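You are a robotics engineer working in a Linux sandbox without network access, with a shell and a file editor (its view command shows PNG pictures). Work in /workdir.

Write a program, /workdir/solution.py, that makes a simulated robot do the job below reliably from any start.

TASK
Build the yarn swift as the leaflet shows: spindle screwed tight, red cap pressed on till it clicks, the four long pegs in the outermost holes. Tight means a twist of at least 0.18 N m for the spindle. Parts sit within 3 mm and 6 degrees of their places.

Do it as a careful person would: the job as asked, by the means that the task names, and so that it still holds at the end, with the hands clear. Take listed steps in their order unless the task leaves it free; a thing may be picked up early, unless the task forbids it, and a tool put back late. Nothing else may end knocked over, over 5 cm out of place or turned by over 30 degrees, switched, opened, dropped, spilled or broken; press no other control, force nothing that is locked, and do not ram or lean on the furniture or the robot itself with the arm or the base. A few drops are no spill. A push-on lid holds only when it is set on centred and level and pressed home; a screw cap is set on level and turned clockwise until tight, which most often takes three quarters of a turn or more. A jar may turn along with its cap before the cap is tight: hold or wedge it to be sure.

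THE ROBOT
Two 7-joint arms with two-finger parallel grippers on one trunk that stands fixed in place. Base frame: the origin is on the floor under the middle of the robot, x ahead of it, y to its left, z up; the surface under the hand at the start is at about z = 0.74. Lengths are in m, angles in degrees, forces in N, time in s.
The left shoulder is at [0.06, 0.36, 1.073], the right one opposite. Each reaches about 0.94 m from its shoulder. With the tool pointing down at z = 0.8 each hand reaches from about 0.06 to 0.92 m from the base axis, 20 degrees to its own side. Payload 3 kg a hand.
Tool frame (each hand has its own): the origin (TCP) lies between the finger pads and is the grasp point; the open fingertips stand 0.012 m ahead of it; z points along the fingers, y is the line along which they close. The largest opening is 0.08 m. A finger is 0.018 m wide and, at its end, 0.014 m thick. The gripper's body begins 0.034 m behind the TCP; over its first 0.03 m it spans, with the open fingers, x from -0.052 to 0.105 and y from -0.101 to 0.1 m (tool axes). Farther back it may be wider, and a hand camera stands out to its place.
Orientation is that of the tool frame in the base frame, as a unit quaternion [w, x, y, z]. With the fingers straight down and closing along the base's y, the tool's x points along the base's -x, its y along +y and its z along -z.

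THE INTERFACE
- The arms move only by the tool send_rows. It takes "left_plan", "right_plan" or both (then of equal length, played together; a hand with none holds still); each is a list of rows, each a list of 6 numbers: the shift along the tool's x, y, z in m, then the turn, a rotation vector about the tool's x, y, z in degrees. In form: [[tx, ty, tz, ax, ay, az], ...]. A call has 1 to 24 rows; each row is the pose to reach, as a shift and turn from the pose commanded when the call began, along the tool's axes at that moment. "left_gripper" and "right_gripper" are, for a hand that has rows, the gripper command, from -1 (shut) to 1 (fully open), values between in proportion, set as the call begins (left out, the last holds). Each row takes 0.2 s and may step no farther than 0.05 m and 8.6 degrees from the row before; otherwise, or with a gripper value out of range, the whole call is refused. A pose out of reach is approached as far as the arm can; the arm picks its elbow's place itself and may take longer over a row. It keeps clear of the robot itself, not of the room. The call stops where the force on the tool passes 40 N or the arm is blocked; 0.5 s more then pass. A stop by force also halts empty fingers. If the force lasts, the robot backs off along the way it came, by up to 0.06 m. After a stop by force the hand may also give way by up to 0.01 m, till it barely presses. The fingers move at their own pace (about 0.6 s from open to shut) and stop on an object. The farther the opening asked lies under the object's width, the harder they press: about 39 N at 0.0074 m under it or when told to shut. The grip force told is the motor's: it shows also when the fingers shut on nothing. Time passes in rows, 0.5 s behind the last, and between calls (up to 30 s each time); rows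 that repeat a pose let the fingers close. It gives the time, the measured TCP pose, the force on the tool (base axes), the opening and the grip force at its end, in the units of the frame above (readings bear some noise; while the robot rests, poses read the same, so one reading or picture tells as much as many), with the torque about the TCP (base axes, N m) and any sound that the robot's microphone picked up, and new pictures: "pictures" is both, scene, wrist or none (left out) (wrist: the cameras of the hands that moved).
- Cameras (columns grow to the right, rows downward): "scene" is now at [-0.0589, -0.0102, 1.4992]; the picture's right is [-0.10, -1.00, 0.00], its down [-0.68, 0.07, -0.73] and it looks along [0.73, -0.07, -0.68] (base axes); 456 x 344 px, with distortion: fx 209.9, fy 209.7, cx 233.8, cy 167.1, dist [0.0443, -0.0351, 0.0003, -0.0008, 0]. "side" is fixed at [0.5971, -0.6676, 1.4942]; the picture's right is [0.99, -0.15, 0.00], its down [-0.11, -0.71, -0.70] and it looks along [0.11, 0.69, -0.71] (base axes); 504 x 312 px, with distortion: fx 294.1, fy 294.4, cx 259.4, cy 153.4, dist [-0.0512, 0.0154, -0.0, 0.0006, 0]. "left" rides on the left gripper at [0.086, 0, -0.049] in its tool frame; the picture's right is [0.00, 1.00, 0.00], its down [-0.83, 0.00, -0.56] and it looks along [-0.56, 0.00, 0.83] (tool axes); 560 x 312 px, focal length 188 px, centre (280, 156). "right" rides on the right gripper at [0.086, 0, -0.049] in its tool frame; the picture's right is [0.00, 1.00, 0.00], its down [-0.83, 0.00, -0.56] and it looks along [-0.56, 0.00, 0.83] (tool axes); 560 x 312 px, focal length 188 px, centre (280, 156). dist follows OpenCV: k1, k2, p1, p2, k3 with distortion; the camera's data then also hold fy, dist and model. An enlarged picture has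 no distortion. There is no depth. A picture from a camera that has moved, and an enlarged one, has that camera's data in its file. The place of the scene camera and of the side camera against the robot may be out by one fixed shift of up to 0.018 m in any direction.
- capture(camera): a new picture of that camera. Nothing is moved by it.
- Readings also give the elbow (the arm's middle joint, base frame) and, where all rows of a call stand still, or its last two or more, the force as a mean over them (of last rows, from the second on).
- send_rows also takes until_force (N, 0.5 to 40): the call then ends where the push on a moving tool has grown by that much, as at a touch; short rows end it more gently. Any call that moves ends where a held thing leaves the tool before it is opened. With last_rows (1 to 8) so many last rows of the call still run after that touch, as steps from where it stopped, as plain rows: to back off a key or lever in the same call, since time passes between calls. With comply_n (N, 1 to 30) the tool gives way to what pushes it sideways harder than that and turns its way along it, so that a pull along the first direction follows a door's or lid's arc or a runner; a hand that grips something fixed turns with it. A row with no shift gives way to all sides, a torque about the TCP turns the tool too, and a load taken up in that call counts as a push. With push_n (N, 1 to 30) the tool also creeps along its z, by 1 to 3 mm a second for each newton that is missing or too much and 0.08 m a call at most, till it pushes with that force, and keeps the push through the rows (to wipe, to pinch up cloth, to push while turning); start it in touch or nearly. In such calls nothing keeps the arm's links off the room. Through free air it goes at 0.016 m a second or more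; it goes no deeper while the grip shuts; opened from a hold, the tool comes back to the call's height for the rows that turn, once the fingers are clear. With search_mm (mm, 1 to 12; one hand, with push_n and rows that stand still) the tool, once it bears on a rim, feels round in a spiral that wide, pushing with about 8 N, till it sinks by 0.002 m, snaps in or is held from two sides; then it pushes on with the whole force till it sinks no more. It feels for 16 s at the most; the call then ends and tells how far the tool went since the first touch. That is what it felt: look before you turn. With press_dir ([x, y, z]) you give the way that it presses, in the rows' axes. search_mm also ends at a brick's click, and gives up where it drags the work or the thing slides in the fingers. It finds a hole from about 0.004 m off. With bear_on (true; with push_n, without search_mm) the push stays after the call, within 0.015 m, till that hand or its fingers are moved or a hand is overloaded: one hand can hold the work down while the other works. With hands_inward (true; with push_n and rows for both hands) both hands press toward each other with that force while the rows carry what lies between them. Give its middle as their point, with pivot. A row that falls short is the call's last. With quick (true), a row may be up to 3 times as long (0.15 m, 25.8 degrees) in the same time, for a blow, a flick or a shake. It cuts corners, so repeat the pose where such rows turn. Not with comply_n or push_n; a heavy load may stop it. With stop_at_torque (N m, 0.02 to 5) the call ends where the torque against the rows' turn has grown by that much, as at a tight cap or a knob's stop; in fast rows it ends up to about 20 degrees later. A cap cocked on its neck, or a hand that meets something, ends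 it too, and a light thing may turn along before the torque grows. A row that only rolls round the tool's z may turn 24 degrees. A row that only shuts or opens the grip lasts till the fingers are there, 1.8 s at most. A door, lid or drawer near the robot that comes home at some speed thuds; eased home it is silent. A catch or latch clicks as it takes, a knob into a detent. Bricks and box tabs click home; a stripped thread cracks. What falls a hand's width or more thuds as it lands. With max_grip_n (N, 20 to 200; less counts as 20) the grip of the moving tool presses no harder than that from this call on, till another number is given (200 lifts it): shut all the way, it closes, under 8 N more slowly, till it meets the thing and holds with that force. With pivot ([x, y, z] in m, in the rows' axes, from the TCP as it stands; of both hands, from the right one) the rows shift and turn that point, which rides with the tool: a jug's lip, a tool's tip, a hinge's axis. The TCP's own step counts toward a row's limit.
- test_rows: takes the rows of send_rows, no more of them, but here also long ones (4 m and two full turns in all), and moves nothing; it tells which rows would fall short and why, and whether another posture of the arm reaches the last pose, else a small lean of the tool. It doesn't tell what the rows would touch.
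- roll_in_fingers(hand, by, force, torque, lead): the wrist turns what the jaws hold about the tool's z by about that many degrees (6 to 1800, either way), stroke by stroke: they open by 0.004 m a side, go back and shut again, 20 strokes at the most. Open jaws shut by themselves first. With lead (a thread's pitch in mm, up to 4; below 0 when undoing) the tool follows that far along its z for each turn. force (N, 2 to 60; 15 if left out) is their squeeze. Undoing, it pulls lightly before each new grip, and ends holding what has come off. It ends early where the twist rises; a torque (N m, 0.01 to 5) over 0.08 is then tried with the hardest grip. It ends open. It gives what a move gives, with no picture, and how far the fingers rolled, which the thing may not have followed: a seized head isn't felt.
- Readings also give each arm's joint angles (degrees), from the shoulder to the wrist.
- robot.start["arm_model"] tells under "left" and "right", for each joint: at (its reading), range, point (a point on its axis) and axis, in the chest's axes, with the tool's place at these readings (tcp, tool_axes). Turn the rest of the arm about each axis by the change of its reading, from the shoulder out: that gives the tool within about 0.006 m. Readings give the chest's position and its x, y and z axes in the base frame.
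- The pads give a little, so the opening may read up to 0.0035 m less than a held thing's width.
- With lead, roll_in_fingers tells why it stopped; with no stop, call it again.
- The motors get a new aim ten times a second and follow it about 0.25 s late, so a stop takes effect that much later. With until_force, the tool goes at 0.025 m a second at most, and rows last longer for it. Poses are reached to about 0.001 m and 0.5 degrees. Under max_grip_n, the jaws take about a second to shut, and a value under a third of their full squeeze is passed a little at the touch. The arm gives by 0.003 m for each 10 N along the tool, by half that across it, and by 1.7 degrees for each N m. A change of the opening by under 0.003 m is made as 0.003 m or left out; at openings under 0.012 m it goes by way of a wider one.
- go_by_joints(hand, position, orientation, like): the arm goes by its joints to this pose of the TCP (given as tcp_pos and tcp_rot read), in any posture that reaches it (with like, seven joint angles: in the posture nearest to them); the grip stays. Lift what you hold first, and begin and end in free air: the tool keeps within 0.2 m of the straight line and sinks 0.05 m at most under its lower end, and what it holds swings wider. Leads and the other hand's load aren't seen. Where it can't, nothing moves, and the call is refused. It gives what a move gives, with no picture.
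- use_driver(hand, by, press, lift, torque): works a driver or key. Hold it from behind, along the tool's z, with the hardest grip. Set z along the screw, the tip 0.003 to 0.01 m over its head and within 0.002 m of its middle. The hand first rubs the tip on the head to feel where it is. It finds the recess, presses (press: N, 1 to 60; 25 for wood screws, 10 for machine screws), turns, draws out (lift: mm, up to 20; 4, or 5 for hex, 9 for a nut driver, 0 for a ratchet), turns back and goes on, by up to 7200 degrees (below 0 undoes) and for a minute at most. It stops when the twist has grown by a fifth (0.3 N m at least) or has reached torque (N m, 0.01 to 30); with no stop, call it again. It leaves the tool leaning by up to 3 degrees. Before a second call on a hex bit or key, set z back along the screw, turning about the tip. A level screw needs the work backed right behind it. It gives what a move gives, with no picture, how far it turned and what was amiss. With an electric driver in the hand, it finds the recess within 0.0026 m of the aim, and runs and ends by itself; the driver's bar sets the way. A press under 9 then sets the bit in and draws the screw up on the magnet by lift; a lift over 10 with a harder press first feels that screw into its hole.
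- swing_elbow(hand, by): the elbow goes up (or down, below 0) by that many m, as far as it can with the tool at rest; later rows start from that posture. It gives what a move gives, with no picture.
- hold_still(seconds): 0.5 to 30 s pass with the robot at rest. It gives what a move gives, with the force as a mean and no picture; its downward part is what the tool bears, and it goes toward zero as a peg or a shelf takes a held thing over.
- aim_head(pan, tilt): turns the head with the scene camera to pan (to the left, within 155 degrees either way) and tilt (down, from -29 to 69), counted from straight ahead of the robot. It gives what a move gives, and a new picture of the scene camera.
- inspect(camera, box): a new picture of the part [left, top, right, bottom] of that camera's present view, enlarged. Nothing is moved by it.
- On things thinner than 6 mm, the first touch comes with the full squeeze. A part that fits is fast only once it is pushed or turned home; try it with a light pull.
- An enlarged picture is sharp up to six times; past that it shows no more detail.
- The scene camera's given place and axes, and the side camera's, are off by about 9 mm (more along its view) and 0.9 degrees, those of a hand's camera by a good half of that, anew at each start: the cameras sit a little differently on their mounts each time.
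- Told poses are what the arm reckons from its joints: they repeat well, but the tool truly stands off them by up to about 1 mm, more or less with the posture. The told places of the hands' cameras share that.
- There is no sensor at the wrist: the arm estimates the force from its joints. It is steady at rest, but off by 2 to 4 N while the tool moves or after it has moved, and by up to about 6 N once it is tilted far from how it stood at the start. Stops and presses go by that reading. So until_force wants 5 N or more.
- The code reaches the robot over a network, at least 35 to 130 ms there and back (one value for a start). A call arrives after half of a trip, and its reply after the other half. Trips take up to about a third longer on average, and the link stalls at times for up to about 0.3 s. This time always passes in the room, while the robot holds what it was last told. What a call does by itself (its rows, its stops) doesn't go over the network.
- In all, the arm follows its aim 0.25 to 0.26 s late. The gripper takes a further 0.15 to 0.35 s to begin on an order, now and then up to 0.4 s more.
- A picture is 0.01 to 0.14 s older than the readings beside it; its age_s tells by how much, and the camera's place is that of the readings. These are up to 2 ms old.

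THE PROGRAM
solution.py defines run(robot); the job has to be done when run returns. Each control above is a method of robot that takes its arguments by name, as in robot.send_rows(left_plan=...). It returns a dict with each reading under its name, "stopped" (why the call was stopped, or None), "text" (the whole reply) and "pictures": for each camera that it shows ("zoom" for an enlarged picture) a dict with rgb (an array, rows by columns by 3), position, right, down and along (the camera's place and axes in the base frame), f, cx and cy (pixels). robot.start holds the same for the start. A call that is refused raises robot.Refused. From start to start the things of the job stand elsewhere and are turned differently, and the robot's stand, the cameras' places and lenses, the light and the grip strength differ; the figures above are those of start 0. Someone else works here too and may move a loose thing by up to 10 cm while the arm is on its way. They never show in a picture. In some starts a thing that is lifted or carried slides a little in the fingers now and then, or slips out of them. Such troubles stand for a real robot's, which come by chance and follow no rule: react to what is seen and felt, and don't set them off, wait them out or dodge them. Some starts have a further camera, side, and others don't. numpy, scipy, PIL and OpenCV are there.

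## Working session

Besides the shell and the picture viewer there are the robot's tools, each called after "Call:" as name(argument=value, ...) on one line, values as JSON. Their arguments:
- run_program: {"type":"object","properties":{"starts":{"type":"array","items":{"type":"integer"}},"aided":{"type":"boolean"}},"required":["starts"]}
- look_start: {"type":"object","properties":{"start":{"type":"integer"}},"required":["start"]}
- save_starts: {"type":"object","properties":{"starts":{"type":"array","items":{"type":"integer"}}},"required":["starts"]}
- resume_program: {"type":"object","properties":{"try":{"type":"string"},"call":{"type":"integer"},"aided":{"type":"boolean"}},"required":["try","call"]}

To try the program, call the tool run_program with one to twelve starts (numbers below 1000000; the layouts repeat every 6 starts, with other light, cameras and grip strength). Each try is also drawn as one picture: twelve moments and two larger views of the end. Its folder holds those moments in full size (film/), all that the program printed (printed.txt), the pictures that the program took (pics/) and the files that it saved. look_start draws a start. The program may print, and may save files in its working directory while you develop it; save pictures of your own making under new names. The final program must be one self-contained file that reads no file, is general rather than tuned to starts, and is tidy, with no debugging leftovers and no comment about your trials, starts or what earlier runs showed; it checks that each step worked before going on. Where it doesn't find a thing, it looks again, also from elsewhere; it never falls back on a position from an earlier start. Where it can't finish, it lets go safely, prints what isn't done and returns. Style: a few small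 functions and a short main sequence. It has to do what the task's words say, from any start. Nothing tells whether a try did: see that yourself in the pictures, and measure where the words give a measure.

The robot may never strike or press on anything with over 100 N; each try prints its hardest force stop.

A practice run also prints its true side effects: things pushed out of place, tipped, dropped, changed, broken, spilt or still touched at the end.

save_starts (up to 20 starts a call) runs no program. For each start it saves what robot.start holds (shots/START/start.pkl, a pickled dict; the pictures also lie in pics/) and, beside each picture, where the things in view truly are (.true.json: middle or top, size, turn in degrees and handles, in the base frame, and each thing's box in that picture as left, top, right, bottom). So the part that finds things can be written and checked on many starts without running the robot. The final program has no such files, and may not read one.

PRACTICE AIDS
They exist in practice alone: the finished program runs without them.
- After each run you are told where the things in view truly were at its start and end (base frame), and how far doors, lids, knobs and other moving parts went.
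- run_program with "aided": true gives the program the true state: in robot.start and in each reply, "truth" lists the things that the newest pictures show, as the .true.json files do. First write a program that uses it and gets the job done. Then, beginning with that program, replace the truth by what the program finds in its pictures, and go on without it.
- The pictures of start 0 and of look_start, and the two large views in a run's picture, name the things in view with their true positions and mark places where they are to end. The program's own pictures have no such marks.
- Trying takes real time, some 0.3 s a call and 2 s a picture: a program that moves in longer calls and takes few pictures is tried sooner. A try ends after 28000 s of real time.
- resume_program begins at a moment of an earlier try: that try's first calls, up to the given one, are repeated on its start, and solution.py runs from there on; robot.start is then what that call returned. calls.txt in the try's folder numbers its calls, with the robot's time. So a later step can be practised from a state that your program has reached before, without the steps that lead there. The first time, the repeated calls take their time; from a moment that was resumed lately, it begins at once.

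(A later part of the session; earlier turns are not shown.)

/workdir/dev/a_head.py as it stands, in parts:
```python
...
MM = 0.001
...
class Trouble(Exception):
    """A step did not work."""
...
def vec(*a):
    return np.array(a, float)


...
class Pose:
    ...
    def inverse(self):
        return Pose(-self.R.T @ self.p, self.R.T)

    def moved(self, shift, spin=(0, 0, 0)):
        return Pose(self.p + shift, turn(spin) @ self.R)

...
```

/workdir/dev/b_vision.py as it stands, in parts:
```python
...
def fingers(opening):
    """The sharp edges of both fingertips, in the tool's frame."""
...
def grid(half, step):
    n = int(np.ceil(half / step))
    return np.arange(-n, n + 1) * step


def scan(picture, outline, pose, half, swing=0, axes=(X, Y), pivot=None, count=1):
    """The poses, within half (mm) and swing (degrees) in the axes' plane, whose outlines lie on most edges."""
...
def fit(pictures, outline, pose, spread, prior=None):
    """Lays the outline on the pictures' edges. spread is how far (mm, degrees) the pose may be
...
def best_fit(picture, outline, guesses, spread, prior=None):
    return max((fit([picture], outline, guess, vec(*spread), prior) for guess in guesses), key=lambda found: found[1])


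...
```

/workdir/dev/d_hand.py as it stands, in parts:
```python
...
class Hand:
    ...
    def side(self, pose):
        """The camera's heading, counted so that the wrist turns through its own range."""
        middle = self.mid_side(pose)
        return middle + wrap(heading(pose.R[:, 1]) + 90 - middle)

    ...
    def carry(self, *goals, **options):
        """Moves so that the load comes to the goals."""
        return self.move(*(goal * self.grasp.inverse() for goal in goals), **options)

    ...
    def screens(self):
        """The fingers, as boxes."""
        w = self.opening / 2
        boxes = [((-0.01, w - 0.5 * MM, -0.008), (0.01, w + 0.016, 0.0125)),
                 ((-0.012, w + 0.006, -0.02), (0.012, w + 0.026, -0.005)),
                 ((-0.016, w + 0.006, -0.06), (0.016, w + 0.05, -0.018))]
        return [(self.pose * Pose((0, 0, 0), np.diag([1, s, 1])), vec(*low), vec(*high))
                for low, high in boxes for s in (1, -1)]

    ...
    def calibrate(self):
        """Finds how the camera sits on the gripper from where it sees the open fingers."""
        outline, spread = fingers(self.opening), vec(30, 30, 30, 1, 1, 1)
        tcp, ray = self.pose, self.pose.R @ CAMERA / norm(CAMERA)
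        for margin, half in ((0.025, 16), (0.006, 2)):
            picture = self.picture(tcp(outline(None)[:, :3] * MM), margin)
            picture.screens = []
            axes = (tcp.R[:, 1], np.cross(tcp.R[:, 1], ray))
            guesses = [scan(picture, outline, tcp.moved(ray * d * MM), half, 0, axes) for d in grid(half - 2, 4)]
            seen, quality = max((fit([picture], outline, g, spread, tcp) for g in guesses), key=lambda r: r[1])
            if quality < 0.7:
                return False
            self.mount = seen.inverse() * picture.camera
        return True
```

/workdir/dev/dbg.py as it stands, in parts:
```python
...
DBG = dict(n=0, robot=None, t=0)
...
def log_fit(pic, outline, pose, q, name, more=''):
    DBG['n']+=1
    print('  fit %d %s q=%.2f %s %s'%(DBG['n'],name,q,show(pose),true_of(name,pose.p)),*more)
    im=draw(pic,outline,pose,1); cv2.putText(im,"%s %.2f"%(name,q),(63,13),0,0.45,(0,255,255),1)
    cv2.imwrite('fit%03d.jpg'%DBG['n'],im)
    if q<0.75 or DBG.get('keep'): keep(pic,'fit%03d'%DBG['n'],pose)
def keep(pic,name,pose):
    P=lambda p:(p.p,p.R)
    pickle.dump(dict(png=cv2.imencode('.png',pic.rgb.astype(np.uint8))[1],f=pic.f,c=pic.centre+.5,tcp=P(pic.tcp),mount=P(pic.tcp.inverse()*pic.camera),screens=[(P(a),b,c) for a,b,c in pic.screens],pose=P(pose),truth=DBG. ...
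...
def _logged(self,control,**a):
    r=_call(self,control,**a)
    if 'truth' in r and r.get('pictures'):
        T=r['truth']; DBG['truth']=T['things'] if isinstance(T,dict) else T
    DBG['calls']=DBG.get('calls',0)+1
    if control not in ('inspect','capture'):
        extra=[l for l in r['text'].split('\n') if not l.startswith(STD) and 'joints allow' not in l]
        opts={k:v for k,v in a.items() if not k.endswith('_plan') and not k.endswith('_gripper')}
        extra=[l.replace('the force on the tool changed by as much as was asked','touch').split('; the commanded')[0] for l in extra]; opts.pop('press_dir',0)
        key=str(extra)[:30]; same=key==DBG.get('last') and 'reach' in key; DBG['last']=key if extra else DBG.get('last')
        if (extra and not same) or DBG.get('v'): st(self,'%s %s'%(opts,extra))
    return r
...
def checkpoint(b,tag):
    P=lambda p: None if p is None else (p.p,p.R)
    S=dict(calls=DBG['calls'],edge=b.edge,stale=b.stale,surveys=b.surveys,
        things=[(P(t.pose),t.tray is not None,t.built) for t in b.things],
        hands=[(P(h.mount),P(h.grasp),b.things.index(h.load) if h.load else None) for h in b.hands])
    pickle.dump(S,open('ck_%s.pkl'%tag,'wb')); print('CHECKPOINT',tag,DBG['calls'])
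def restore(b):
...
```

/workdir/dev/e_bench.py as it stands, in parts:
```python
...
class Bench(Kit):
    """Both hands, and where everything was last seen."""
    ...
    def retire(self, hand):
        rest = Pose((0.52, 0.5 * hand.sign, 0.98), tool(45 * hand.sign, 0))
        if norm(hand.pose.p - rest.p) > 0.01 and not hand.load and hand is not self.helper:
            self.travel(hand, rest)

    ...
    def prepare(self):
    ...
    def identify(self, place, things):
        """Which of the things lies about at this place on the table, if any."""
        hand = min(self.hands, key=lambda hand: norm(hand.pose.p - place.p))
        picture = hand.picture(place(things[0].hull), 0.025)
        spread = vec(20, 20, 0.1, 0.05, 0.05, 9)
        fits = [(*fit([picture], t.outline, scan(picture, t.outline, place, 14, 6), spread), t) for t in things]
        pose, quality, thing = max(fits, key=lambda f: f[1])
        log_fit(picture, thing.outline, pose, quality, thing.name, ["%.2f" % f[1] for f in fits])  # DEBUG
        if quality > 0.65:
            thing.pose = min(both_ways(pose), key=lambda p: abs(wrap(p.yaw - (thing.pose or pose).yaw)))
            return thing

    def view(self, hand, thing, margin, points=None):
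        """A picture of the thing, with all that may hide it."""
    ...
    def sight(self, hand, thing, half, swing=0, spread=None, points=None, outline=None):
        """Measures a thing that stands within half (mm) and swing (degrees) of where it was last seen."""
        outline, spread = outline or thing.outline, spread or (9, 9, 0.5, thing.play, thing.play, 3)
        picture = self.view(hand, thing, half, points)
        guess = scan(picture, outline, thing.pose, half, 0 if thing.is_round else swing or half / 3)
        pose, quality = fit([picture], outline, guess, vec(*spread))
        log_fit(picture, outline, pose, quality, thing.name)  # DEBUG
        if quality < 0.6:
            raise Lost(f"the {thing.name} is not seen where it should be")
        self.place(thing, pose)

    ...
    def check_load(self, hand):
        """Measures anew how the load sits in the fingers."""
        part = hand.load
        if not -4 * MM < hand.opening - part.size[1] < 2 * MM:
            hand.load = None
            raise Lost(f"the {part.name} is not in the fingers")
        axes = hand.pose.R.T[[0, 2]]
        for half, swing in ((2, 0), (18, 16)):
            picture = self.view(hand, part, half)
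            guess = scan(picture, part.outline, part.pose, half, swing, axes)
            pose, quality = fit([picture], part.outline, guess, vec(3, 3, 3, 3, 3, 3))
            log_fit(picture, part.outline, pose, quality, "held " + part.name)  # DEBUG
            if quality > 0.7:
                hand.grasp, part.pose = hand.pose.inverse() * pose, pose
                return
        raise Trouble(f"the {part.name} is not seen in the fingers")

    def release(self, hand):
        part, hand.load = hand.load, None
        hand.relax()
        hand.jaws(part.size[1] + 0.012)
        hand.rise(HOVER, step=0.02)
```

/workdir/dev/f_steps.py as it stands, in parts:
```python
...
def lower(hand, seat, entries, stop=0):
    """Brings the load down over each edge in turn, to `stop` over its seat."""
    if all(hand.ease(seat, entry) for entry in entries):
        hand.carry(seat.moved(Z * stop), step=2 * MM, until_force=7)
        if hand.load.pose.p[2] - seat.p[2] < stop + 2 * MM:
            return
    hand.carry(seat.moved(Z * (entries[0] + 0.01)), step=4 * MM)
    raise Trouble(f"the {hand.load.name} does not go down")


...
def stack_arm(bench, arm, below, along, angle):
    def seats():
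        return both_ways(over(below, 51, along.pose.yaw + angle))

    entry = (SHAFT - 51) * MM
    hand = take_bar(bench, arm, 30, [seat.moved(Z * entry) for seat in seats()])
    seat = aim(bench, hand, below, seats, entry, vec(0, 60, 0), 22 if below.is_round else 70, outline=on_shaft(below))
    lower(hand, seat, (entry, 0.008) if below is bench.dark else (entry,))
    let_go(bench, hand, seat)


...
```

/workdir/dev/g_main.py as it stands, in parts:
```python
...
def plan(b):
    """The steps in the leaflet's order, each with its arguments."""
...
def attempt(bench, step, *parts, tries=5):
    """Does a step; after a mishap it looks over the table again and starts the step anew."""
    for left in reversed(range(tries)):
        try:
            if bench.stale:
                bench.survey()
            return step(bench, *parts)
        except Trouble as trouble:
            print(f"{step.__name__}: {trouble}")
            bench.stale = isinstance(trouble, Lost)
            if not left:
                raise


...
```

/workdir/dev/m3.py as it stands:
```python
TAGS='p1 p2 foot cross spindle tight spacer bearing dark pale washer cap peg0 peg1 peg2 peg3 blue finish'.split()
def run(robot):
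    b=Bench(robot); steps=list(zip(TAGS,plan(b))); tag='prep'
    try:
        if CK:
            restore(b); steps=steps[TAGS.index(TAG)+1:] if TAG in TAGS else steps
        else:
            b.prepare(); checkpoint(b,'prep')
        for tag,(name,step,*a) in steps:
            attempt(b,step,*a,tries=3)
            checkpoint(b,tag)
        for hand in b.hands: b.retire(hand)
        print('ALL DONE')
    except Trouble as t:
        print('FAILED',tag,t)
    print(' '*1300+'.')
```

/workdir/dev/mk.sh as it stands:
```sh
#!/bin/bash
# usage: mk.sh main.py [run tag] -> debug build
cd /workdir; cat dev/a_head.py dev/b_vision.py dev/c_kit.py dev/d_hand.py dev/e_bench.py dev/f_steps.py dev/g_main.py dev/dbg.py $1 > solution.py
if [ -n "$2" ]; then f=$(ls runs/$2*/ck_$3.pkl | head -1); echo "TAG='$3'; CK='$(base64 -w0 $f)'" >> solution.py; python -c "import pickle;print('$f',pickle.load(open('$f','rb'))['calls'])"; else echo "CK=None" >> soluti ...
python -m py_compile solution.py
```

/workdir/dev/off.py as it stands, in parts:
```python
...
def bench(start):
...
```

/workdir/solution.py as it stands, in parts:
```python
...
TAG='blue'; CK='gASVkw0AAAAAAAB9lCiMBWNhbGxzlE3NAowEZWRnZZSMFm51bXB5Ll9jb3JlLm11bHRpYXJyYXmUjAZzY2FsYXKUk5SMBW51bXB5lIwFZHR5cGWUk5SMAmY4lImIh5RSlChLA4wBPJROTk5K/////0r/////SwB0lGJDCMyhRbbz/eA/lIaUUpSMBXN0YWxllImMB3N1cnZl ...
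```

```bash
cd /workdir; python - <<'EOF'
def sub(p,a,b,n=1):
    s=open(p).read(); assert s.count(a)>=1,(p,a); open(p,'w').write(s.replace(a,b) if n==0 else s.replace(a,b,n))
sub('dev/d_hand.py','''            guesses = [scan(picture, outline, tcp.moved(ray * d * MM), half, 0, axes) for d in grid(half - 2, 4)]
            seen, quality = max((fit([picture], outline, g, spread, tcp) for g in guesses), key=lambda r: r[1])
''','''            guesses = [scan(picture, outline, tcp.moved(ray * d * MM), half, 0, axes)[0] for d in grid(half - 2, 4)]
            seen, quality = best_fit(picture, outline, guesses, (30, 30, 30, 1, 1, 1), tcp)
''')
sub('dev/d_hand.py','''        outline, spread = fingers(self.opening), vec(30, 30, 30, 1, 1, 1)
''','''        outline = fingers(self.opening)
''')
sub('dev/d_hand.py','''        """The fingers, as boxes."""''','''        """The fingers and the gripper's body, as boxes."""''')
sub('dev/d_hand.py','''((-0.016, w + 0.006, -0.06), (0.016, w + 0.05, -0.018))]''','''((-0.016, w + 0.006, -0.06), (0.016, w + 0.05, -0.018)),
                 ((-0.024, 0, -0.11), (0.024, 0.103, -0.032))]''')
sub('dev/e_bench.py','''        spread = vec(20, 20, 0.1, 0.05, 0.05, 9)
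        fits = [(*fit([picture], t.outline, scan(picture, t.outline, place, 14, 6), spread), t) for t in things]
''','''        spread = (20, 20, 0.1, 0.05, 0.05, 9)
        fits = [(*best_fit(picture, t.outline, scan(picture, t.outline, place, 14, 6), spread), t) for t in things]
''')
sub('dev/e_bench.py','''        guess = scan(picture, outline, thing.pose, half, 0 if thing.is_round else swing or half / 3)
        pose, quality = fit([picture], outline, guess, vec(*spread))
''','''        guesses = scan(picture, outline, thing.pose, half, 0 if thing.is_round else swing or half / 3)
        pose, quality = best_fit(picture, outline, guesses, spread)
''')
s=open('dev/e_bench.py').read()
a=s.index("        axes = hand.pose.R.T[[0, 2]]"); b=s.index("    def release(")
s=s[:a]+'''        axes, pose, quality = hand.pose.R.T[[0, 2]], None, 0
        if DBG.get('wide'): keep(self.view(hand, part, 30), 'held%03d_%s' % (DBG['n'] + 1, part.name.replace(' ', '')), part.pose)  # DEBUG
        for half, swing in ((2, 0), (14, 2), (24, 4), (36, 24)):
            picture = self.view(hand, part, half)
            guesses = scan(picture, part.outline, part.pose, half, swing, axes, hand.pose.p, 1 + half // 4)
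            pose, quality = max((pose, quality), best_fit(picture, part.outline, guesses, [3] * 6), key=lambda f: f[1])
            log_fit(picture, part.outline, pose or part.pose, quality, "held " + part.name)  # DEBUG
            if quality > (0.7 if part.is_round else 0.88):
                break
        if quality < 0.65:
            raise Trouble(f"the {part.name} is not seen in the fingers")
        hand.grasp, part.pose = hand.pose.inverse() * pose, pose

'''+s[b:]
open('dev/e_bench.py','w').write(s)
sub('dev/f_steps.py','''(entry, 0.008) if below is bench.dark else (entry,))''','''(entry - 0.008, 0.008) if below is bench.dark else (entry,))''')
sub('dev/f_steps.py','''    hand.carry(seat.moved(Z * (entries[0] + 0.01)), step=4 * MM)
''','''    hand.carry(seat.moved(Z * (entries[0] + 0.018)), step=4 * MM)
''')
sub('dev/dbg.py','''    if control not in ('inspect','capture'):
''','''    if control not in ('inspect','capture','test_rows'):
        open('joints.txt','a').write('%d %s %s %s %.0f\\n'%(DBG['calls'],self.name[0],self.reading[self.name+'_joint angles'],self.pose.p,self.side(self.pose)))
''')
open('dev/m3.py','w').write('''TAGS='p1 p2 foot cross spindle tight spacer bearing dark pale washer cap peg0 peg1 peg2 peg3 blue finish'.split()
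def run(robot):
    DBG['wide']=1
    b=Bench(robot); steps=list(zip(TAGS,plan(b))); tag='prep'
    try:
        if CK:
            restore(b); steps=steps[TAGS.index(TAG)+1:] if TAG in TAGS else steps
        else:
            b.prepare(); checkpoint(b,'prep')
        for tag,(name,step,*a) in steps:
            attempt(b,step,*a,tries=3)
            checkpoint(b,tag)
        for hand in b.hands: b.retire(hand)
        print('ALL DONE')
    except Trouble as t:
        print('FAILED',tag,t)
    print(' '*1300+'.')
''')
sub('dev/g_main.py','''            print(f"{step.__name__}: {trouble}")
''','''            print(f"{step.__name__}: {trouble}")
            checkpoint(bench, "%s%d" % ("trouble", DBG['calls']))  # DEBUG
''')
EOF
dev/mk.sh dev/m3.py
```

```text
(no output)
```

Call:
run_program(starts=[6,7,10,12,13,14,15,16], aided=true)

```text
start 6: the program ran to its end; ended at 664 s after 372 calls; force stops 1, the hardest at 169 N; side effects: none; picture: runs/048_start6/film.png
truly, at the start (base frame, m): swift foot middle [0.806, -0.067, 0.75], turned -117.0 degrees; cross foot middle [0.804, 0.177, 0.75], turned 2.0 degrees; spacer ring middle [0.867, -0.288, 0.777], turned -92.0 degrees; bearing washer middle [0.865, -0.353, 0.774], turned -92.0 degrees; top washer middle [0.864, -0.408, 0.774], turned -92.0 degrees; dark swift arm middle [0.678, -0.097, 0.748], turned -90.0 degrees; pale swift arm middle [0.594, -0.103, 0.748], turned -88.0 degrees; skein peg middle [0.757, 0.283, 0.798], turned -87.0 degrees; skein peg middle [0.802, 0.285, 0.798], turned -87.0 degrees; skein peg middle [0.847, 0.287, 0.798], turned -87.0 degrees; skein peg middle [0.892, 0.289, 0.798], turned -87.0 degrees; yarn end peg middle [0.712, 0.281, 0.773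], turned -87.0 degrees; spindle middle [0.796, -0.301, 0.786], turned -92.0 degrees; spindle cap middle [0.794, -0.381, 0.776], turned -92.0 degrees; peg holder middle [0.802, 0.285, 0.75], turned -87.0 degrees
truly, at the end (base frame, m): swift foot middle [0.681, -0.02, 0.75], turned -102.0 degrees; cross foot middle [0.681, -0.02, 0.75], turned -12.0 degrees; spacer ring middle [0.681, -0.02, 0.781], turned -88.0 degrees; bearing washer middle [0.681, -0.02, 0.788], turned -92.0 degrees; top washer middle [0.681, -0.02, 0.809], turned -83.0 degrees; dark swift arm middle [0.681, -0.021, 0.799], turned -57.0 degrees; pale swift arm middle [0.681, -0.021, 0.799], turned 33.0 degrees; skein peg middle [0.757, 0.283, 0.798], turned -87.0 degrees; skein peg middle [0.802, 0.285, 0.798], turned -87.0 degrees; skein peg middle [0.847, 0.287, 0.798], turned -87.0 degrees; skein peg middle [0.892, 0.289, 0.798], turned -87.0 degrees; yarn end peg middle [0.712, 0.281, 0.773], turned -87.0 degrees; spindle middle [0.681, -0.02, 0.782], turned -109.0 degrees; spindle cap middle [0.794, -0.381, 0.776], turned -92.0 degrees; peg holder middle [0.802, 0.285, 0.75], turned -87.0 degrees; parts board middle [0.83, -0.343, 0.758], turned -92.0 degrees
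rue [0.714, -0.072] bot 0.829 yaw 33.0 tilt 0
  fit 58 dark arm q=0.87 (0.6806 -0.0211 0.7904 yaw 123.31 lean 0.13) true [0.68, -0.021] bot 0.791 yaw -57.0 tilt 0
   eased 5
   eased 8
  fit 59 pale arm q=0.98 (0.6809 -0.0209 0.7914 yaw -146.59 lean 0.35) true [0.681, -0.02] bot 0.791 yaw 33.0 tilt 0
CHECKPOINT pale 346
  fit 60 top washer q=0.67 (0.8630 -0.4093 0.7719 yaw -91.58 lean 0.08) true [0.864, -0.408] bot 0.772 yaw -92.0 tilt 0
  fit 61 held top washer q=0.90 (0.8631 -0.4092 0.7714 yaw -91.58 lean 1.90) true [0.863, -0.409] bot 0.772 yaw -92.0 tilt 1
  fit 62 held top washer q=0.87 (0.6541 -0.0189 0.8295 yaw -90.38 lean 0.95) true [0.654, -0.019] bot 0.830 yaw -84.0 tilt 2
  fit 63 pale arm q=0.80 (0.6807 -0.0204 0.7914 yaw -146.61 lean 0.27) true [0.681, -0.02] bot 0.791 yaw 33.0 tilt 0
   eased 6
  fit 64 top washer q=0.90 (0.6790 -0.0204 0.8020 yaw -90.00 lean 0.04) true [0.681, -0.02] bot 0.807 yaw -83.0 tilt 0
stack_ring: the top washer does not sit in its place
CHECKPOINT trouble372 372
stack_ring: no way to grip the top washer
CHECKPOINT trouble372 372
stack_ring: no way to grip the top washer
CHECKPOINT trouble372 372
FAILED washer no way to grip the top washer
                                                                                                                                                                                                                                                                                                                                                                                                                                                                                                                                                                                                                                                                                                                                                                                                                                                                                                                                                                                                                                                                                                                                                                                                                                                  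                                                                                                  .

start 7: the program ran to its end; ended at 212 s after 142 calls; force stops 0; side effects: swift spindle is still touched; picture: runs/048_start7/film.png
truly, at the start (base frame, m): swift foot middle [0.769, -0.037, 0.75], turned -95.0 degrees; cross foot middle [0.809, 0.166, 0.75], turned -3.0 degrees; spacer ring middle [0.865, -0.287, 0.777], turned -89.0 degrees; bearing washer middle [0.866, -0.352, 0.774], turned -89.0 degrees; top washer middle [0.867, -0.407, 0.774], turned -89.0 degrees; dark swift arm middle [0.681, -0.121, 0.748], turned -96.0 degrees; pale swift arm middle [0.571, -0.049, 0.748], turned -89.0 degrees; skein peg middle [0.721, 0.277, 0.798], turned -61.0 degrees; skein peg middle [0.76, 0.299, 0.798], turned -61.0 degrees; skein peg middle [0.8, 0.321, 0.798], turned -61.0 degrees; skein peg middle [0.839, 0.343, 0.798], turned -61.0 degrees; yarn end peg middle [0.682, 0.255, 0.773], turned -61.0 degrees; spindle middle [0.795, -0.303, 0.786], turned -89.0 degrees; spindle cap middle [0.797, -0.383, 0.776], turned -89.0 degrees; peg holder middle [0.76, 0.299, 0.75], turned -61.0 degrees
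truly, at the end (base frame, m): swift foot middle [0.676, -0.023, 0.774], turned -92.0 degrees; cross foot middle [0.677, -0.023, 0.774], turned -2.0 degrees; spacer ring middle [0.865, -0.287, 0.777], turned -89.0 degrees; bearing washer middle [0.866, -0.352, 0.774], turned -89.0 degrees; top washer middle [0.867, -0.407, 0.774], turned -89.0 degrees; dark swift arm middle [0.644, -0.44, 0.748], turned -90.0 degrees; pale swift arm middle [0.575, -0.44, 0.748], turned -90.0 degrees; skein peg middle [0.721, 0.277, 0.798], turned -61.0 degrees; skein peg middle [0.76, 0.299, 0.798], turned -61.0 degrees; skein peg middle [0.8, 0.321, 0.798], turned -61.0 degrees; skein peg middle [0.839, 0.343, 0.798], turned -61.0 degrees; yarn end peg middle [0.682, 0.255, 0.773], turned -61.0 degrees; spindle middle [0.676, -0.023, 0.814], turned -87.0 degrees; spindle cap middle [0.797, -0.383, 0.776], turned -89.0 degrees; peg holder middle [0.76, 0.299, 0.75], turned -61.0 degrees; parts board middle [0.831, -0.342, 0.758], turned -89.0 degrees
7 yaw -91.48 lean 0.14) true [0.795, -0.303] bot 0.746 yaw -89.0 tilt 0
  fit 25 held spindle q=0.84 (0.7953 -0.3027 0.7467 yaw -91.48 lean 0.62) true [0.795, -0.303] bot 0.746 yaw -89.0 tilt 0
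  fit 26 held spindle q=0.77 (0.6574 -0.0240 0.7703 yaw -89.99 lean 0.51) true [0.657, -0.024] bot 0.769 yaw -88.0 tilt 1
  fit 27 cross foot q=0.99 (0.6820 -0.0219 0.7397 yaw -179.94 lean 0.05) true [0.682, -0.022] bot 0.740 yaw 0.0 tilt 0
   eased 5
set_spindle: the spindle does not go down
CHECKPOINT trouble112 112
  fit 28 held spindle q=0.85 (0.6570 -0.0239 0.7700 yaw -90.23 lean 0.23) true [0.656, -0.024] bot 0.768 yaw -88.0 tilt 1
  fit 29 cross foot q=0.95 (0.6807 -0.0216 0.7397 yaw 178.89 lean 0.11) true [0.681, -0.022] bot 0.740 yaw -1.0 tilt 0
   eased 5
set_spindle: the spindle does not go down
CHECKPOINT trouble126 126
  fit 30 held spindle q=0.80 (0.6560 -0.0231 0.7695 yaw -90.11 lean 1.01) true [0.656, -0.023] bot 0.768 yaw -87.0 tilt 0
  fit 31 cross foot q=0.97 (0.6770 -0.0230 0.7397 yaw 179.48 lean 0.15) true [0.677, -0.023] bot 0.740 yaw -1.0 tilt 0
   eased 7
set_spindle: the spindle does not go down
CHECKPOINT trouble142 142
FAILED spindle the spindle does not go down
                                                                                                                                                                                                                                                                                                                                                                                                                                                                                                                                                                                                                                                                                                                                                                                                                                                                                                                                                                                                                                                                                                                                                                                                                                                                                                                                                    .

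start 10: the program ran to its end; ended at 1220 s after 808 calls; force stops 0; side effects: none; picture: runs/048_start10/film.png
truly, at the start (base frame, m): swift foot middle [0.823, -0.053, 0.75], turned -99.0 degrees; cross foot middle [0.89, 0.205, 0.75], turned 1.0 degrees; spacer ring middle [0.846, -0.272, 0.777], turned -96.0 degrees; bearing washer middle [0.84, -0.336, 0.774], turned -96.0 degrees; top washer middle [0.834, -0.391, 0.774], turned -96.0 degrees; dark swift arm middle [0.68, -0.06, 0.748], turned -90.0 degrees; pale swift arm middle [0.622, -0.028, 0.748], turned -93.0 degrees; skein peg middle [0.66, 0.312, 0.798], turned -91.0 degrees; skein peg middle [0.705, 0.311, 0.798], turned -91.0 degrees; skein peg middle [0.75, 0.31, 0.798], turned -91.0 degrees; skein peg middle [0.795, 0.309, 0.798], turned -91.0 degrees; yarn end peg middle [0.615, 0.312, 0.773], turned -91.0 degrees; spindle middle [0.775, -0.279, 0.786], turned -96.0 degrees; spindle cap middle [0.767, -0.359, 0.776], turned -96.0 degrees; peg holder middle [0.705, 0.311, 0.75], turned -91.0 degrees; parts board middle [0.806, -0.323, 0.758], turned -96.0 degrees
truly, at the end (base frame, m): swift foot middle [0.687, -0.024, 0.75], turned -98.0 degrees; cross foot middle [0.687, -0.024, 0.75], turned -8.0 degrees; spacer ring middle [0.687, -0.024, 0.781], turned -86.0 degrees; bearing washer middle [0.687, -0.024, 0.788], turned 23.0 degrees; top washer middle [0.687, -0.024, 0.809], turned 158.0 degrees; dark swift arm middle [0.687, -0.024, 0.799], turned -157.0 degrees; pale swift arm middle [0.687, -0.024, 0.799], turned -68.0 degrees; skein peg middle [0.881, 0.056, 0.845], turned -67.0 degrees; skein peg middle [0.766, -0.219, 0.845], turned -154.0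 degrees; skein peg middle [0.493, -0.104, 0.845], turned 110.0 degrees; skein peg middle [0.608, 0.171, 0.845], turned 28.0 degrees; yarn end peg middle [0.659, 0.045, 0.82], turned 20.0 degrees; spindle middle [0.687, -0.024, 0.782], turned -115.0 degrees; spindle cap middle [0.687, -0.024, 0.825], turned -104.0 degrees; parts board middle [0.806, -0.323, 0.758], turned -96.0 degrees; peg holder middle [0.705, 0.311, 0.75], turned -91.0 degrees
an 0.37) true [0.615, 0.312] bot 0.746 yaw -91.0 tilt 0
  fit 116 held yarn end peg q=0.83 (0.6143 0.3124 0.7461 yaw 1.17 lean 1.30) true [0.615, 0.312] bot 0.746 yaw -91.0 tilt 0
  fit 117 held yarn end peg q=0.89 (0.6846 0.0231 0.8158 yaw 89.93 lean 0.40) true [0.685, 0.023] bot 0.816 yaw -2.0 tilt 1
  fit 118 hole in the pale arm q=1.00 (0.6892 0.0509 0.7911 yaw 88.96 lean 0.10) 
   push 19:0 17:0 14:1 12:2 12:6 11:9 10:10 9:12 6:14 4:14 1:14 -0:16 -1:19
  fit 119 yarn end peg q=0.82 (0.6877 0.0505 0.7922 yaw 90.01 lean 2.53) true [0.688, 0.05] bot 0.793 yaw -2.0 tilt 2
CHECKPOINT blue 796
  fit 120 dark arm q=0.96 (0.6881 -0.0251 0.7901 yaw 0.11 lean 0.15) true [0.688, -0.025] bot 0.791 yaw -180.0 tilt 0
   #803 t=1215 l p=[ 0.5949 -0.0615  0.8066] F=[-0.8 -2.8  0. ] T=[-0.08, -0.11, -0.44] op=0.0299 {'until_force': 12} ['left hand out of reach, approached as far as the arm can: row 8 (row 8: joint 1, 2 at its end (1 is at the shoulder); short by 0.009 m and 4.0 degrees)']
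  fit 121 dark arm q=0.98 (0.6872 -0.0238 0.7904 yaw 22.33 lean 0.09) true [0.687, -0.024] bot 0.791 yaw -157.0 tilt 0
CHECKPOINT finish 806
FAILED finish the left hand was stopped on its way: out of reach
                                                                                                                                                                                                                                                                                                                                                                                                                                                                                                                                                                                                                                                                                                                                                                                                                                                                                                                                                                                                                                                                                                                                                                                                                                                                                                                                                    .

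start 12: the program ran to its end; ended at 1059 s after 650 calls; force stops 0; side effects: swift peg3 is still touched; picture: runs/048_start12/film.png
truly, at the start (base frame, m): swift foot middle [0.806, -0.067, 0.75], turned -117.0 degrees; cross foot middle [0.804, 0.177, 0.75], turned 2.0 degrees; spacer ring middle [0.867, -0.288, 0.777], turned -92.0 degrees; bearing washer middle [0.865, -0.353, 0.774], turned -92.0 degrees; top washer middle [0.864, -0.408, 0.774], turned -92.0 degrees; dark swift arm middle [0.678, -0.097, 0.748], turned -90.0 degrees; pale swift arm middle [0.594, -0.103, 0.748], turned -88.0 degrees; skein peg middle [0.757, 0.283, 0.798], turned -87.0 degrees; skein peg middle [0.802, 0.285, 0.798], turned -87.0 degrees; skein peg middle [0.847, 0.287, 0.798], turned -87.0 degrees; skein peg middle [0.892, 0.289, 0.798], turned -87.0 degrees; yarn end peg middle [0.712, 0.281, 0.773], turned -87.0 degrees; spindle middle [0.796, -0.301, 0.786], turned -92.0 degrees; spindle cap middle [0.794, -0.381, 0.776], turned -92.0 degrees
truly, at the end (base frame, m): swift foot middle [0.689, -0.025, 0.75], turned -94.0 degrees; cross foot middle [0.689, -0.024, 0.75], turned -4.0 degrees; spacer ring middle [0.689, -0.024, 0.781], turned -89.0 degrees; bearing washer middle [0.689, -0.025, 0.788], turned -2.0 degrees; top washer middle [0.689, -0.025, 0.809], turned 56.0 degrees; dark swift arm middle [0.689, -0.025, 0.799], turned 97.0 degrees; pale swift arm middle [0.689, -0.025, 0.799], turned -173.0 degrees; skein peg middle [0.714, -0.233, 0.845], turned -161.0 degrees; skein peg middle [0.48, -0.049, 0.845], turned 109.0 degrees; skein peg middle [0.573, 0.141, 0.996], turned -82.0 degrees; skein peg middle [0.892, 0.289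, 0.798], turned -87.0 degrees; yarn end peg middle [0.712, 0.281, 0.773], turned -87.0 degrees; spindle middle [0.689, -0.025, 0.782], turned -96.0 degrees; spindle cap middle [0.689, -0.025, 0.825], turned -89.0 degrees; parts board middle [0.83, -0.342, 0.758], turned -92.0 degrees; peg holder middle [0.802, 0.285, 0.75], turned -87.0 degrees
n peg 3 q=0.96 (0.6857 0.1594 0.7969 yaw 100.02 lean 0.59) true [0.686, 0.161] bot 0.796 yaw 14.0 tilt 0
  fit 100 hole in the dark arm q=0.25 (0.6741 0.1836 0.7907 yaw -83.84 lean 0.75) 
set_peg: the hole in the dark arm is not seen where it should be
CHECKPOINT trouble631 631
  fit 101 parts board q=1.00 (0.8299 -0.3428 0.7398 yaw -91.33 lean 0.05) true [0.83, -0.342] bot 0.740 yaw -92.0 tilt 0 1.00
  fit 102 peg holder q=0.95 (0.8020 0.2846 0.7400 yaw 2.27 lean 0.02) true [0.802, 0.285] bot 0.740 yaw -87.0 tilt 0 0.95
  fit 103 skein peg 1 q=0.12 (0.6895 -0.2347 0.7935 yaw -80.82 lean 1.10) true [0.714, -0.233] bot 0.793 yaw -161.0 tilt 1
set_peg: the skein peg 1 is not seen where it should be
CHECKPOINT trouble641 641
  fit 104 parts board q=0.98 (0.8311 -0.3433 0.7401 yaw -91.37 lean 0.15)  0.98
  fit 105 peg holder q=0.98 (0.8029 0.2847 0.7401 yaw 2.31 lean 0.05) true [0.802, 0.285] bot 0.740 yaw -87.0 tilt 0 0.98
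  fit 106 skein peg 1 q=0.15 (0.6895 -0.2330 0.7935 yaw -80.83 lean 0.60) true [0.714, -0.233] bot 0.793 yaw -161.0 tilt 1
set_peg: the skein peg 1 is not seen where it should be
CHECKPOINT trouble650 650
FAILED peg2 the skein peg 1 is not seen where it should be
                                                                                                                                                                                                                                                                                                                                                                                                                                                                                                                                                                                                                                                                                                                                                                                                                                                                                                                                                                                                                                                                                                                                                                                                                                                                                                                                                    .

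start 13: the program ran to its end; ended at 1112 s after 729 calls; force stops 0; side effects: none; picture: runs/048_start13/film.png
truly, at the start (base frame, m): swift foot middle [0.769, -0.037, 0.75], turned -95.0 degrees; cross foot middle [0.809, 0.166, 0.75], turned -3.0 degrees; spacer ring middle [0.865, -0.287, 0.777], turned -89.0 degrees; bearing washer middle [0.866, -0.352, 0.774], turned -89.0 degrees; top washer middle [0.867, -0.407, 0.774], turned -89.0 degrees; dark swift arm middle [0.681, -0.121, 0.748], turned -96.0 degrees; pale swift arm middle [0.571, -0.049, 0.748], turned -89.0 degrees; skein peg middle [0.721, 0.277, 0.798], turned -61.0 degrees; skein peg middle [0.76, 0.299, 0.798], turned -61.0 degrees; skein peg middle [0.8, 0.321, 0.798], turned -61.0 degrees; skein peg middle [0.839, 0.343, 0.798], turned -61.0 degrees; yarn end peg middle [0.682, 0.255, 0.773], turned -61.0 degrees; spindle middle [0.795, -0.303, 0.786], turned -89.0 degrees; spindle cap middle [0.797, -0.383, 0.776], turned -89.0 degrees; peg holder middle [0.76, 0.299, 0.75], turned -61.0 degrees; parts board middle [0.831, -0.342, 0.758], turned -89.0 degrees
truly, at the end (base frame, m): swift foot middle [0.687, -0.019, 0.75], turned -91.0 degrees; cross foot middle [0.687, -0.019, 0.75], turned -1.0 degrees; spacer ring middle [0.687, -0.019, 0.781], turned -83.0 degrees; bearing washer middle [0.687, -0.019, 0.788], turned -7.0 degrees; top washer middle [0.687, -0.019, 0.809], turned 168.0 degrees; dark swift arm middle [0.687, -0.019, 0.799], turned -155.0 degrees; pale swift arm middle [0.687, -0.019, 0.799], turned -66.0 degrees; skein peg middle [0.878, 0.068, 0.845], turned -27.0 degrees; skein peg middle [0.773, -0.211, 0.845], turned -125.0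 degrees; skein peg middle [0.497, -0.106, 0.845], turned 147.0 degrees; skein peg middle [0.602, 0.171, 0.845], turned 58.0 degrees; yarn end peg middle [0.657, 0.049, 0.82], turned 83.0 degrees; spindle middle [0.687, -0.019, 0.782], turned -89.0 degrees; spindle cap middle [0.687, -0.019, 0.825], turned -85.0 degrees; parts board middle [0.831, -0.342, 0.758], turned -89.0 degrees; peg holder middle [0.76, 0.298, 0.75], turned -61.0 degrees
 lean 0.22) true [0.682, 0.255] bot 0.746 yaw -61.0 tilt 0
  fit 98 held yarn end peg q=0.85 (0.6803 0.2534 0.7457 yaw 29.16 lean 1.53) true [0.681, 0.255] bot 0.746 yaw -63.0 tilt 1
  fit 99 held yarn end peg q=0.90 (0.6879 0.0269 0.8176 yaw 150.37 lean 1.15) true [0.689, 0.027] bot 0.818 yaw 58.0 tilt 2
  fit 100 hole in the pale arm q=0.86 (0.6887 0.0555 0.7902 yaw 88.70 lean 0.17) 
   push 19:0 16:1 14:2 12:6 12:8 10:11 9:12 6:11 4:11 1:12 -0:13 -1:17
  fit 101 yarn end peg q=0.81 (0.6880 0.0552 0.7920 yaw 150.02 lean 2.33) true [0.689, 0.055] bot 0.793 yaw 58.0 tilt 2
CHECKPOINT blue 718
  fit 102 dark arm q=0.98 (0.6873 -0.0199 0.7898 yaw -0.61 lean 0.13) true [0.688, -0.019] bot 0.791 yaw 180.0 tilt 0
   #725 t=1107 l p=[ 0.5961 -0.0612  0.8071] F=[-0.4  0.4  1.1] T=[-0.11, -0.24, -0.03] op=0.0300 {'until_force': 12} ['left hand out of reach, approached as far as the arm can: row 8 (row 8: joint 1, 2 at its end (1 is at the shoulder); short by 0.005 m and 2.0 degrees)']
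  fit 103 dark arm q=0.98 (0.6865 -0.0197 0.7900 yaw 24.63 lean 0.06) true [0.687, -0.019] bot 0.791 yaw -155.0 tilt 0
CHECKPOINT finish 728
FAILED finish the left hand was stopped on its way: out of reach
                                                                                                                                                                                                                                                                                                                                                                                                                                                                                                                                                                                                                                                                                                                                                                                                                                                                                                                                                                                                                                                                                                                                                                                                                                                                                                                                                    .

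start 14: the program ran to its end; ended at 1373 s after 927 calls; force stops 0; side effects: none; picture: runs/048_start14/film.png
truly, at the start (base frame, m): swift foot middle [0.833, -0.005, 0.75], turned -64.0 degrees; cross foot middle [0.805, 0.184, 0.75], turned 7.0 degrees; spacer ring middle [0.837, -0.251, 0.777], turned -79.0 degrees; bearing washer middle [0.849, -0.314, 0.774], turned -79.0 degrees; top washer middle [0.86, -0.368, 0.774], turned -79.0 degrees; dark swift arm middle [0.666, -0.098, 0.748], turned -86.0 degrees; pale swift arm middle [0.592, -0.12, 0.748], turned -92.0 degrees; skein peg middle [0.767, 0.305, 0.798], turned -56.0 degrees; skein peg middle [0.804, 0.33, 0.798], turned -56.0 degrees; skein peg middle [0.842, 0.355, 0.798], turned -56.0 degrees; skein peg middle [0.879, 0.38, 0.798], turned -56.0 degrees; yarn end peg middle [0.729, 0.28, 0.773], turned -56.0 degrees; spindle middle [0.771, -0.278, 0.786], turned -79.0 degrees; spindle cap middle [0.786, -0.357, 0.776], turned -79.0 degrees; parts board middle [0.813, -0.311, 0.758], turned -79.0 degrees; peg holder middle [0.804, 0.33, 0.75], turned -56.0 degrees
truly, at the end (base frame, m): swift foot middle [0.699, -0.021, 0.75], turned -121.0 degrees; cross foot middle [0.699, -0.021, 0.75], turned -31.0 degrees; spacer ring middle [0.699, -0.022, 0.781], turned -67.0 degrees; bearing washer middle [0.699, -0.022, 0.788], turned 31.0 degrees; top washer middle [0.699, -0.021, 0.809], turned -168.0 degrees; dark swift arm middle [0.699, -0.021, 0.799], turned -164.0 degrees; pale swift arm middle [0.699, -0.021, 0.799], turned -74.0 degrees; skein peg middle [0.9, 0.037, 0.845], turned -35.0 degrees; skein peg middle [0.755, -0.224, 0.845], turned -126.0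 degrees; skein peg middle [0.498, -0.079, 0.845], turned 135.0 degrees; skein peg middle [0.642, 0.18, 0.845], turned 46.0 degrees; yarn end peg middle [0.678, 0.051, 0.82], turned 45.0 degrees; spindle middle [0.699, -0.021, 0.782], turned -110.0 degrees; spindle cap middle [0.699, -0.021, 0.825], turned -80.0 degrees; peg holder middle [0.804, 0.33, 0.75], turned -56.0 degrees; parts board middle [0.813, -0.311, 0.758], turned -79.0 degrees
] bot 0.816 yaw 31.0 tilt 1
  fit 122 hole in the pale arm q=1.00 (0.6976 0.0541 0.7915 yaw 90.62 lean 0.04) 
   push 19:0 17:3 14:3 12:3 12:9 11:8 9:11 8:15 6:12 3:14 2:13 -1:15 -1:19
  fit 123 yarn end peg q=0.72 (0.6950 0.0514 0.7931 yaw 119.99 lean 0.41) true [0.696, 0.052] bot 0.793 yaw 34.0 tilt 3
set_peg: the yarn end peg does not sit in its place
CHECKPOINT trouble875 875
  fit 124 skein peg 2 q=0.81 (0.7070 -0.2336 0.7932 yaw -49.66 lean 1.01) true [0.707, -0.232] bot 0.793 yaw -139.0 tilt 0
  fit 125 yarn end peg q=0.77 (0.6954 0.0545 0.7926 yaw 120.78 lean 2.66) true [0.696, 0.052] bot 0.793 yaw 34.0 tilt 3
  fit 126 held yarn end peg q=0.79 (0.6954 0.0540 0.7938 yaw 120.82 lean 3.66) true [0.696, 0.052] bot 0.793 yaw 33.0 tilt 3
   push 1:0 0:3 -0:9 -0:11 -0:14 -0:19
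  fit 127 yarn end peg q=0.78 (0.6933 0.0542 0.7921 yaw 120.82 lean 1.24) true [0.694, 0.053] bot 0.793 yaw 33.0 tilt 1
CHECKPOINT blue 915
  fit 128 dark arm q=0.94 (0.6990 -0.0211 0.7906 yaw 3.83 lean 0.02) true [0.699, -0.022] bot 0.791 yaw -176.0 tilt 0
  fit 129 dark arm q=0.98 (0.6986 -0.0208 0.7904 yaw 16.14 lean 0.06) true [0.699, -0.021] bot 0.791 yaw -164.0 tilt 0
CHECKPOINT finish 925
ALL DONE
                                                                                                                                                                                                                                                                                                                                                                                                                                                                                                                                                                                                                                                                                                                                                                                                                                                                                                                                                                                                                                                                                                                                                                                                                                                                                                                                                    .

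start 15: the program ran to its end; ended at 1210 s after 783 calls; force stops 0; side effects: none; picture: runs/048_start15/film.png
truly, at the start (base frame, m): swift foot middle [0.815, 0.003, 0.75], turned -55.0 degrees; cross foot middle [0.802, 0.193, 0.75], turned 9.0 degrees; spacer ring middle [0.862, -0.242, 0.777], turned -100.0 degrees; bearing washer middle [0.851, -0.306, 0.774], turned -100.0 degrees; top washer middle [0.841, -0.36, 0.774], turned -100.0 degrees; dark swift arm middle [0.681, -0.11, 0.748], turned -89.0 degrees; pale swift arm middle [0.621, -0.006, 0.748], turned -90.0 degrees; skein peg middle [0.642, 0.313, 0.798], turned -100.0 degrees; skein peg middle [0.686, 0.305, 0.798], turned -100.0 degrees; skein peg middle [0.73, 0.297, 0.798], turned -100.0 degrees; skein peg middle [0.775, 0.289, 0.798], turned -100.0 degrees; yarn end peg middle [0.597, 0.321, 0.773], turned -100.0 degrees; spindle middle [0.79, -0.245, 0.786], turned -100.0 degrees; spindle cap middle [0.777, -0.324, 0.776], turned -100.0 degrees; peg holder middle [0.686, 0.305, 0.75], turned -100.0 degrees; parts board middle [0.818, -0.291, 0.758], turned -100.0 degrees
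truly, at the end (base frame, m): swift foot middle [0.667, -0.005, 0.75], turned -98.0 degrees; cross foot middle [0.667, -0.005, 0.75], turned -8.0 degrees; spacer ring middle [0.667, -0.005, 0.781], turned -107.0 degrees; bearing washer middle [0.667, -0.005, 0.788], turned 152.0 degrees; top washer middle [0.667, -0.005, 0.809], turned -9.0 degrees; dark swift arm middle [0.667, -0.005, 0.799], turned 38.0 degrees; pale swift arm middle [0.667, -0.005, 0.799], turned 127.0 degrees; skein peg middle [0.501, -0.134, 0.845], turned 115.0 degrees; skein peg middle [0.794, -0.172, 0.845], turned -150.0 degrees; skein peg middle [0.832, 0.124, 0.845], turned -51.0 degrees; skein peg middle [0.54, 0.162, 0.845], turned 37.0 degrees; yarn end peg middle [0.622, 0.054, 0.82], turned 21.0 degrees; spindle middle [0.667, -0.005, 0.782], turned -107.0 degrees; spindle cap middle [0.667, -0.005, 0.825], turned -98.0 degrees; peg holder middle [0.686, 0.306, 0.75], turned -100.0 degrees; parts board middle [0.818, -0.291, 0.758], turned -100.0 degrees
12 -2:18
  fit 104 skein peg 4 q=0.77 (0.6642 0.2070 0.7932 yaw 90.00 lean 0.25) true [0.664, 0.206] bot 0.793 yaw 0.0 tilt 0
CHECKPOINT peg3 717
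  fit 105 skein peg 2 q=0.81 (0.6701 -0.2130 0.7921 yaw -97.62 lean 0.76) true [0.669, -0.215] bot 0.793 yaw 174.0 tilt 1
  fit 106 yarn end peg q=0.82 (0.5976 0.3223 0.7459 yaw -10.36 lean 0.52) true [0.597, 0.322] bot 0.746 yaw -100.0 tilt 0
  fit 107 held yarn end peg q=0.83 (0.5975 0.3218 0.7474 yaw -10.37 lean 1.68) true [0.598, 0.322] bot 0.747 yaw -107.0 tilt 1
  fit 108 held yarn end peg q=0.82 (0.6580 0.0477 0.8176 yaw 80.47 lean 0.70) true [0.658, 0.047] bot 0.817 yaw -16.0 tilt 1
  fit 109 hole in the pale arm q=0.95 (0.6665 0.0713 0.7912 yaw -89.66 lean 0.27) 
   push 19:0 17:1 14:1 13:3 11:5 10:6 6:6 4:7 1:6 0:9 0:12 -0:17
  fit 110 yarn end peg q=0.84 (0.6661 0.0711 0.7931 yaw 79.99 lean 3.27) true [0.665, 0.069] bot 0.793 yaw -15.0 tilt 3
CHECKPOINT blue 772
  fit 111 dark arm q=1.00 (0.6671 -0.0052 0.7905 yaw -179.29 lean 0.10) true [0.667, -0.005] bot 0.791 yaw 1.0 tilt 0
  fit 112 dark arm q=0.87 (0.6679 -0.0049 0.7906 yaw -142.49 lean 0.08) true [0.667, -0.005] bot 0.791 yaw 38.0 tilt 0
CHECKPOINT finish 782
ALL DONE
                                                                                                                                                                                                                                                                                                                                                                                                                                                                                                                                                                                                                                                                                                                                                                                                                                                                                                                                                                                                                                                                                                                                                                                                                                                                                                                                                    .

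start 16: the program ran to its end; ended at 1261 s after 832 calls; force stops 0; side effects: none; picture: runs/048_start16/film.png
truly, at the start (base frame, m): swift foot middle [0.823, -0.053, 0.75], turned -99.0 degrees; cross foot middle [0.89, 0.205, 0.75], turned 1.0 degrees; spacer ring middle [0.846, -0.272, 0.777], turned -96.0 degrees; bearing washer middle [0.84, -0.336, 0.774], turned -96.0 degrees; top washer middle [0.834, -0.391, 0.774], turned -96.0 degrees; dark swift arm middle [0.68, -0.06, 0.748], turned -90.0 degrees; pale swift arm middle [0.622, -0.028, 0.748], turned -93.0 degrees; skein peg middle [0.66, 0.312, 0.798], turned -91.0 degrees; skein peg middle [0.705, 0.311, 0.798], turned -91.0 degrees; skein peg middle [0.75, 0.31, 0.798], turned -91.0 degrees; skein peg middle [0.795, 0.309, 0.798], turned -91.0 degrees; yarn end peg middle [0.615, 0.312, 0.773], turned -91.0 degrees; spindle middle [0.775, -0.279, 0.786], turned -96.0 degrees; spindle cap middle [0.767, -0.359, 0.776], turned -96.0 degrees; parts board middle [0.806, -0.323, 0.758], turned -96.0 degrees; peg holder middle [0.705, 0.311, 0.75], turned -91.0 degrees
truly, at the end (base frame, m): swift foot middle [0.688, -0.023, 0.75], turned -98.0 degrees; cross foot middle [0.688, -0.023, 0.75], turned -8.0 degrees; spacer ring middle [0.688, -0.023, 0.781], turned -87.0 degrees; bearing washer middle [0.688, -0.023, 0.788], turned 11.0 degrees; top washer middle [0.688, -0.022, 0.809], turned 160.0 degrees; dark swift arm middle [0.688, -0.022, 0.799], turned -157.0 degrees; pale swift arm middle [0.688, -0.022, 0.799], turned -68.0 degrees; skein peg middle [0.881, 0.057, 0.845], turned -67.0 degrees; skein peg middle [0.767, -0.219, 0.845], turned -156.0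 degrees; skein peg middle [0.494, -0.102, 0.845], turned 114.0 degrees; skein peg middle [0.609, 0.172, 0.845], turned 26.0 degrees; yarn end peg middle [0.66, 0.047, 0.82], turned 25.0 degrees; spindle middle [0.688, -0.023, 0.782], turned -111.0 degrees; spindle cap middle [0.688, -0.023, 0.825], turned -93.0 degrees; parts board middle [0.806, -0.323, 0.758], turned -96.0 degrees; peg holder middle [0.705, 0.311, 0.75], turned -91.0 degrees
arn end peg does not sit in its place
CHECKPOINT trouble782 782
  fit 121 skein peg 2 q=0.85 (0.6864 -0.2349 0.7932 yaw -90.82 lean 1.43) true [0.687, -0.235] bot 0.793 yaw -179.0 tilt 3
  fit 122 yarn end peg q=0.82 (0.6895 0.0523 0.7939 yaw 87.65 lean 3.03) true [0.689, 0.051] bot 0.793 yaw 2.0 tilt 3
  fit 123 held yarn end peg q=0.90 (0.6892 0.0526 0.7938 yaw 87.65 lean 3.75) true [0.689, 0.052] bot 0.793 yaw 2.0 tilt 3
   push 1:0 0:5 0:9 0:14 0:17 -0:22
  fit 124 yarn end peg q=0.82 (0.6876 0.0524 0.7929 yaw 87.65 lean 1.27) true [0.688, 0.052] bot 0.793 yaw 3.0 tilt 1
CHECKPOINT blue 820
  fit 125 dark arm q=0.98 (0.6885 -0.0237 0.7904 yaw 0.37 lean 0.11) true [0.689, -0.023] bot 0.791 yaw -179.0 tilt 0
   #828 t=1256 l p=[ 0.5953 -0.0603  0.8071] F=[-2.5 -0.7  0.7] T=[-0.2, 0.05, -0.21] op=0.0298 {'until_force': 12} ['left hand out of reach, approached as far as the arm can: row 8 (row 8: joint 1, 2 at its end (1 is at the shoulder); short by 0.008 m and 4.0 degrees)']
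  fit 126 dark arm q=0.96 (0.6876 -0.0230 0.7907 yaw 22.24 lean 0.06) true [0.688, -0.022] bot 0.791 yaw -157.0 tilt 0
CHECKPOINT finish 831
FAILED finish the left hand was stopped on its way: out of reach
                                                                                                                                                                                                                                                                                                                                                                                                                                                                                                                                                                                                                                                                                                                                                                                                                                                                                                                                                                                                                                                                                                                                                                                                                                                                                                                                                    .
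```

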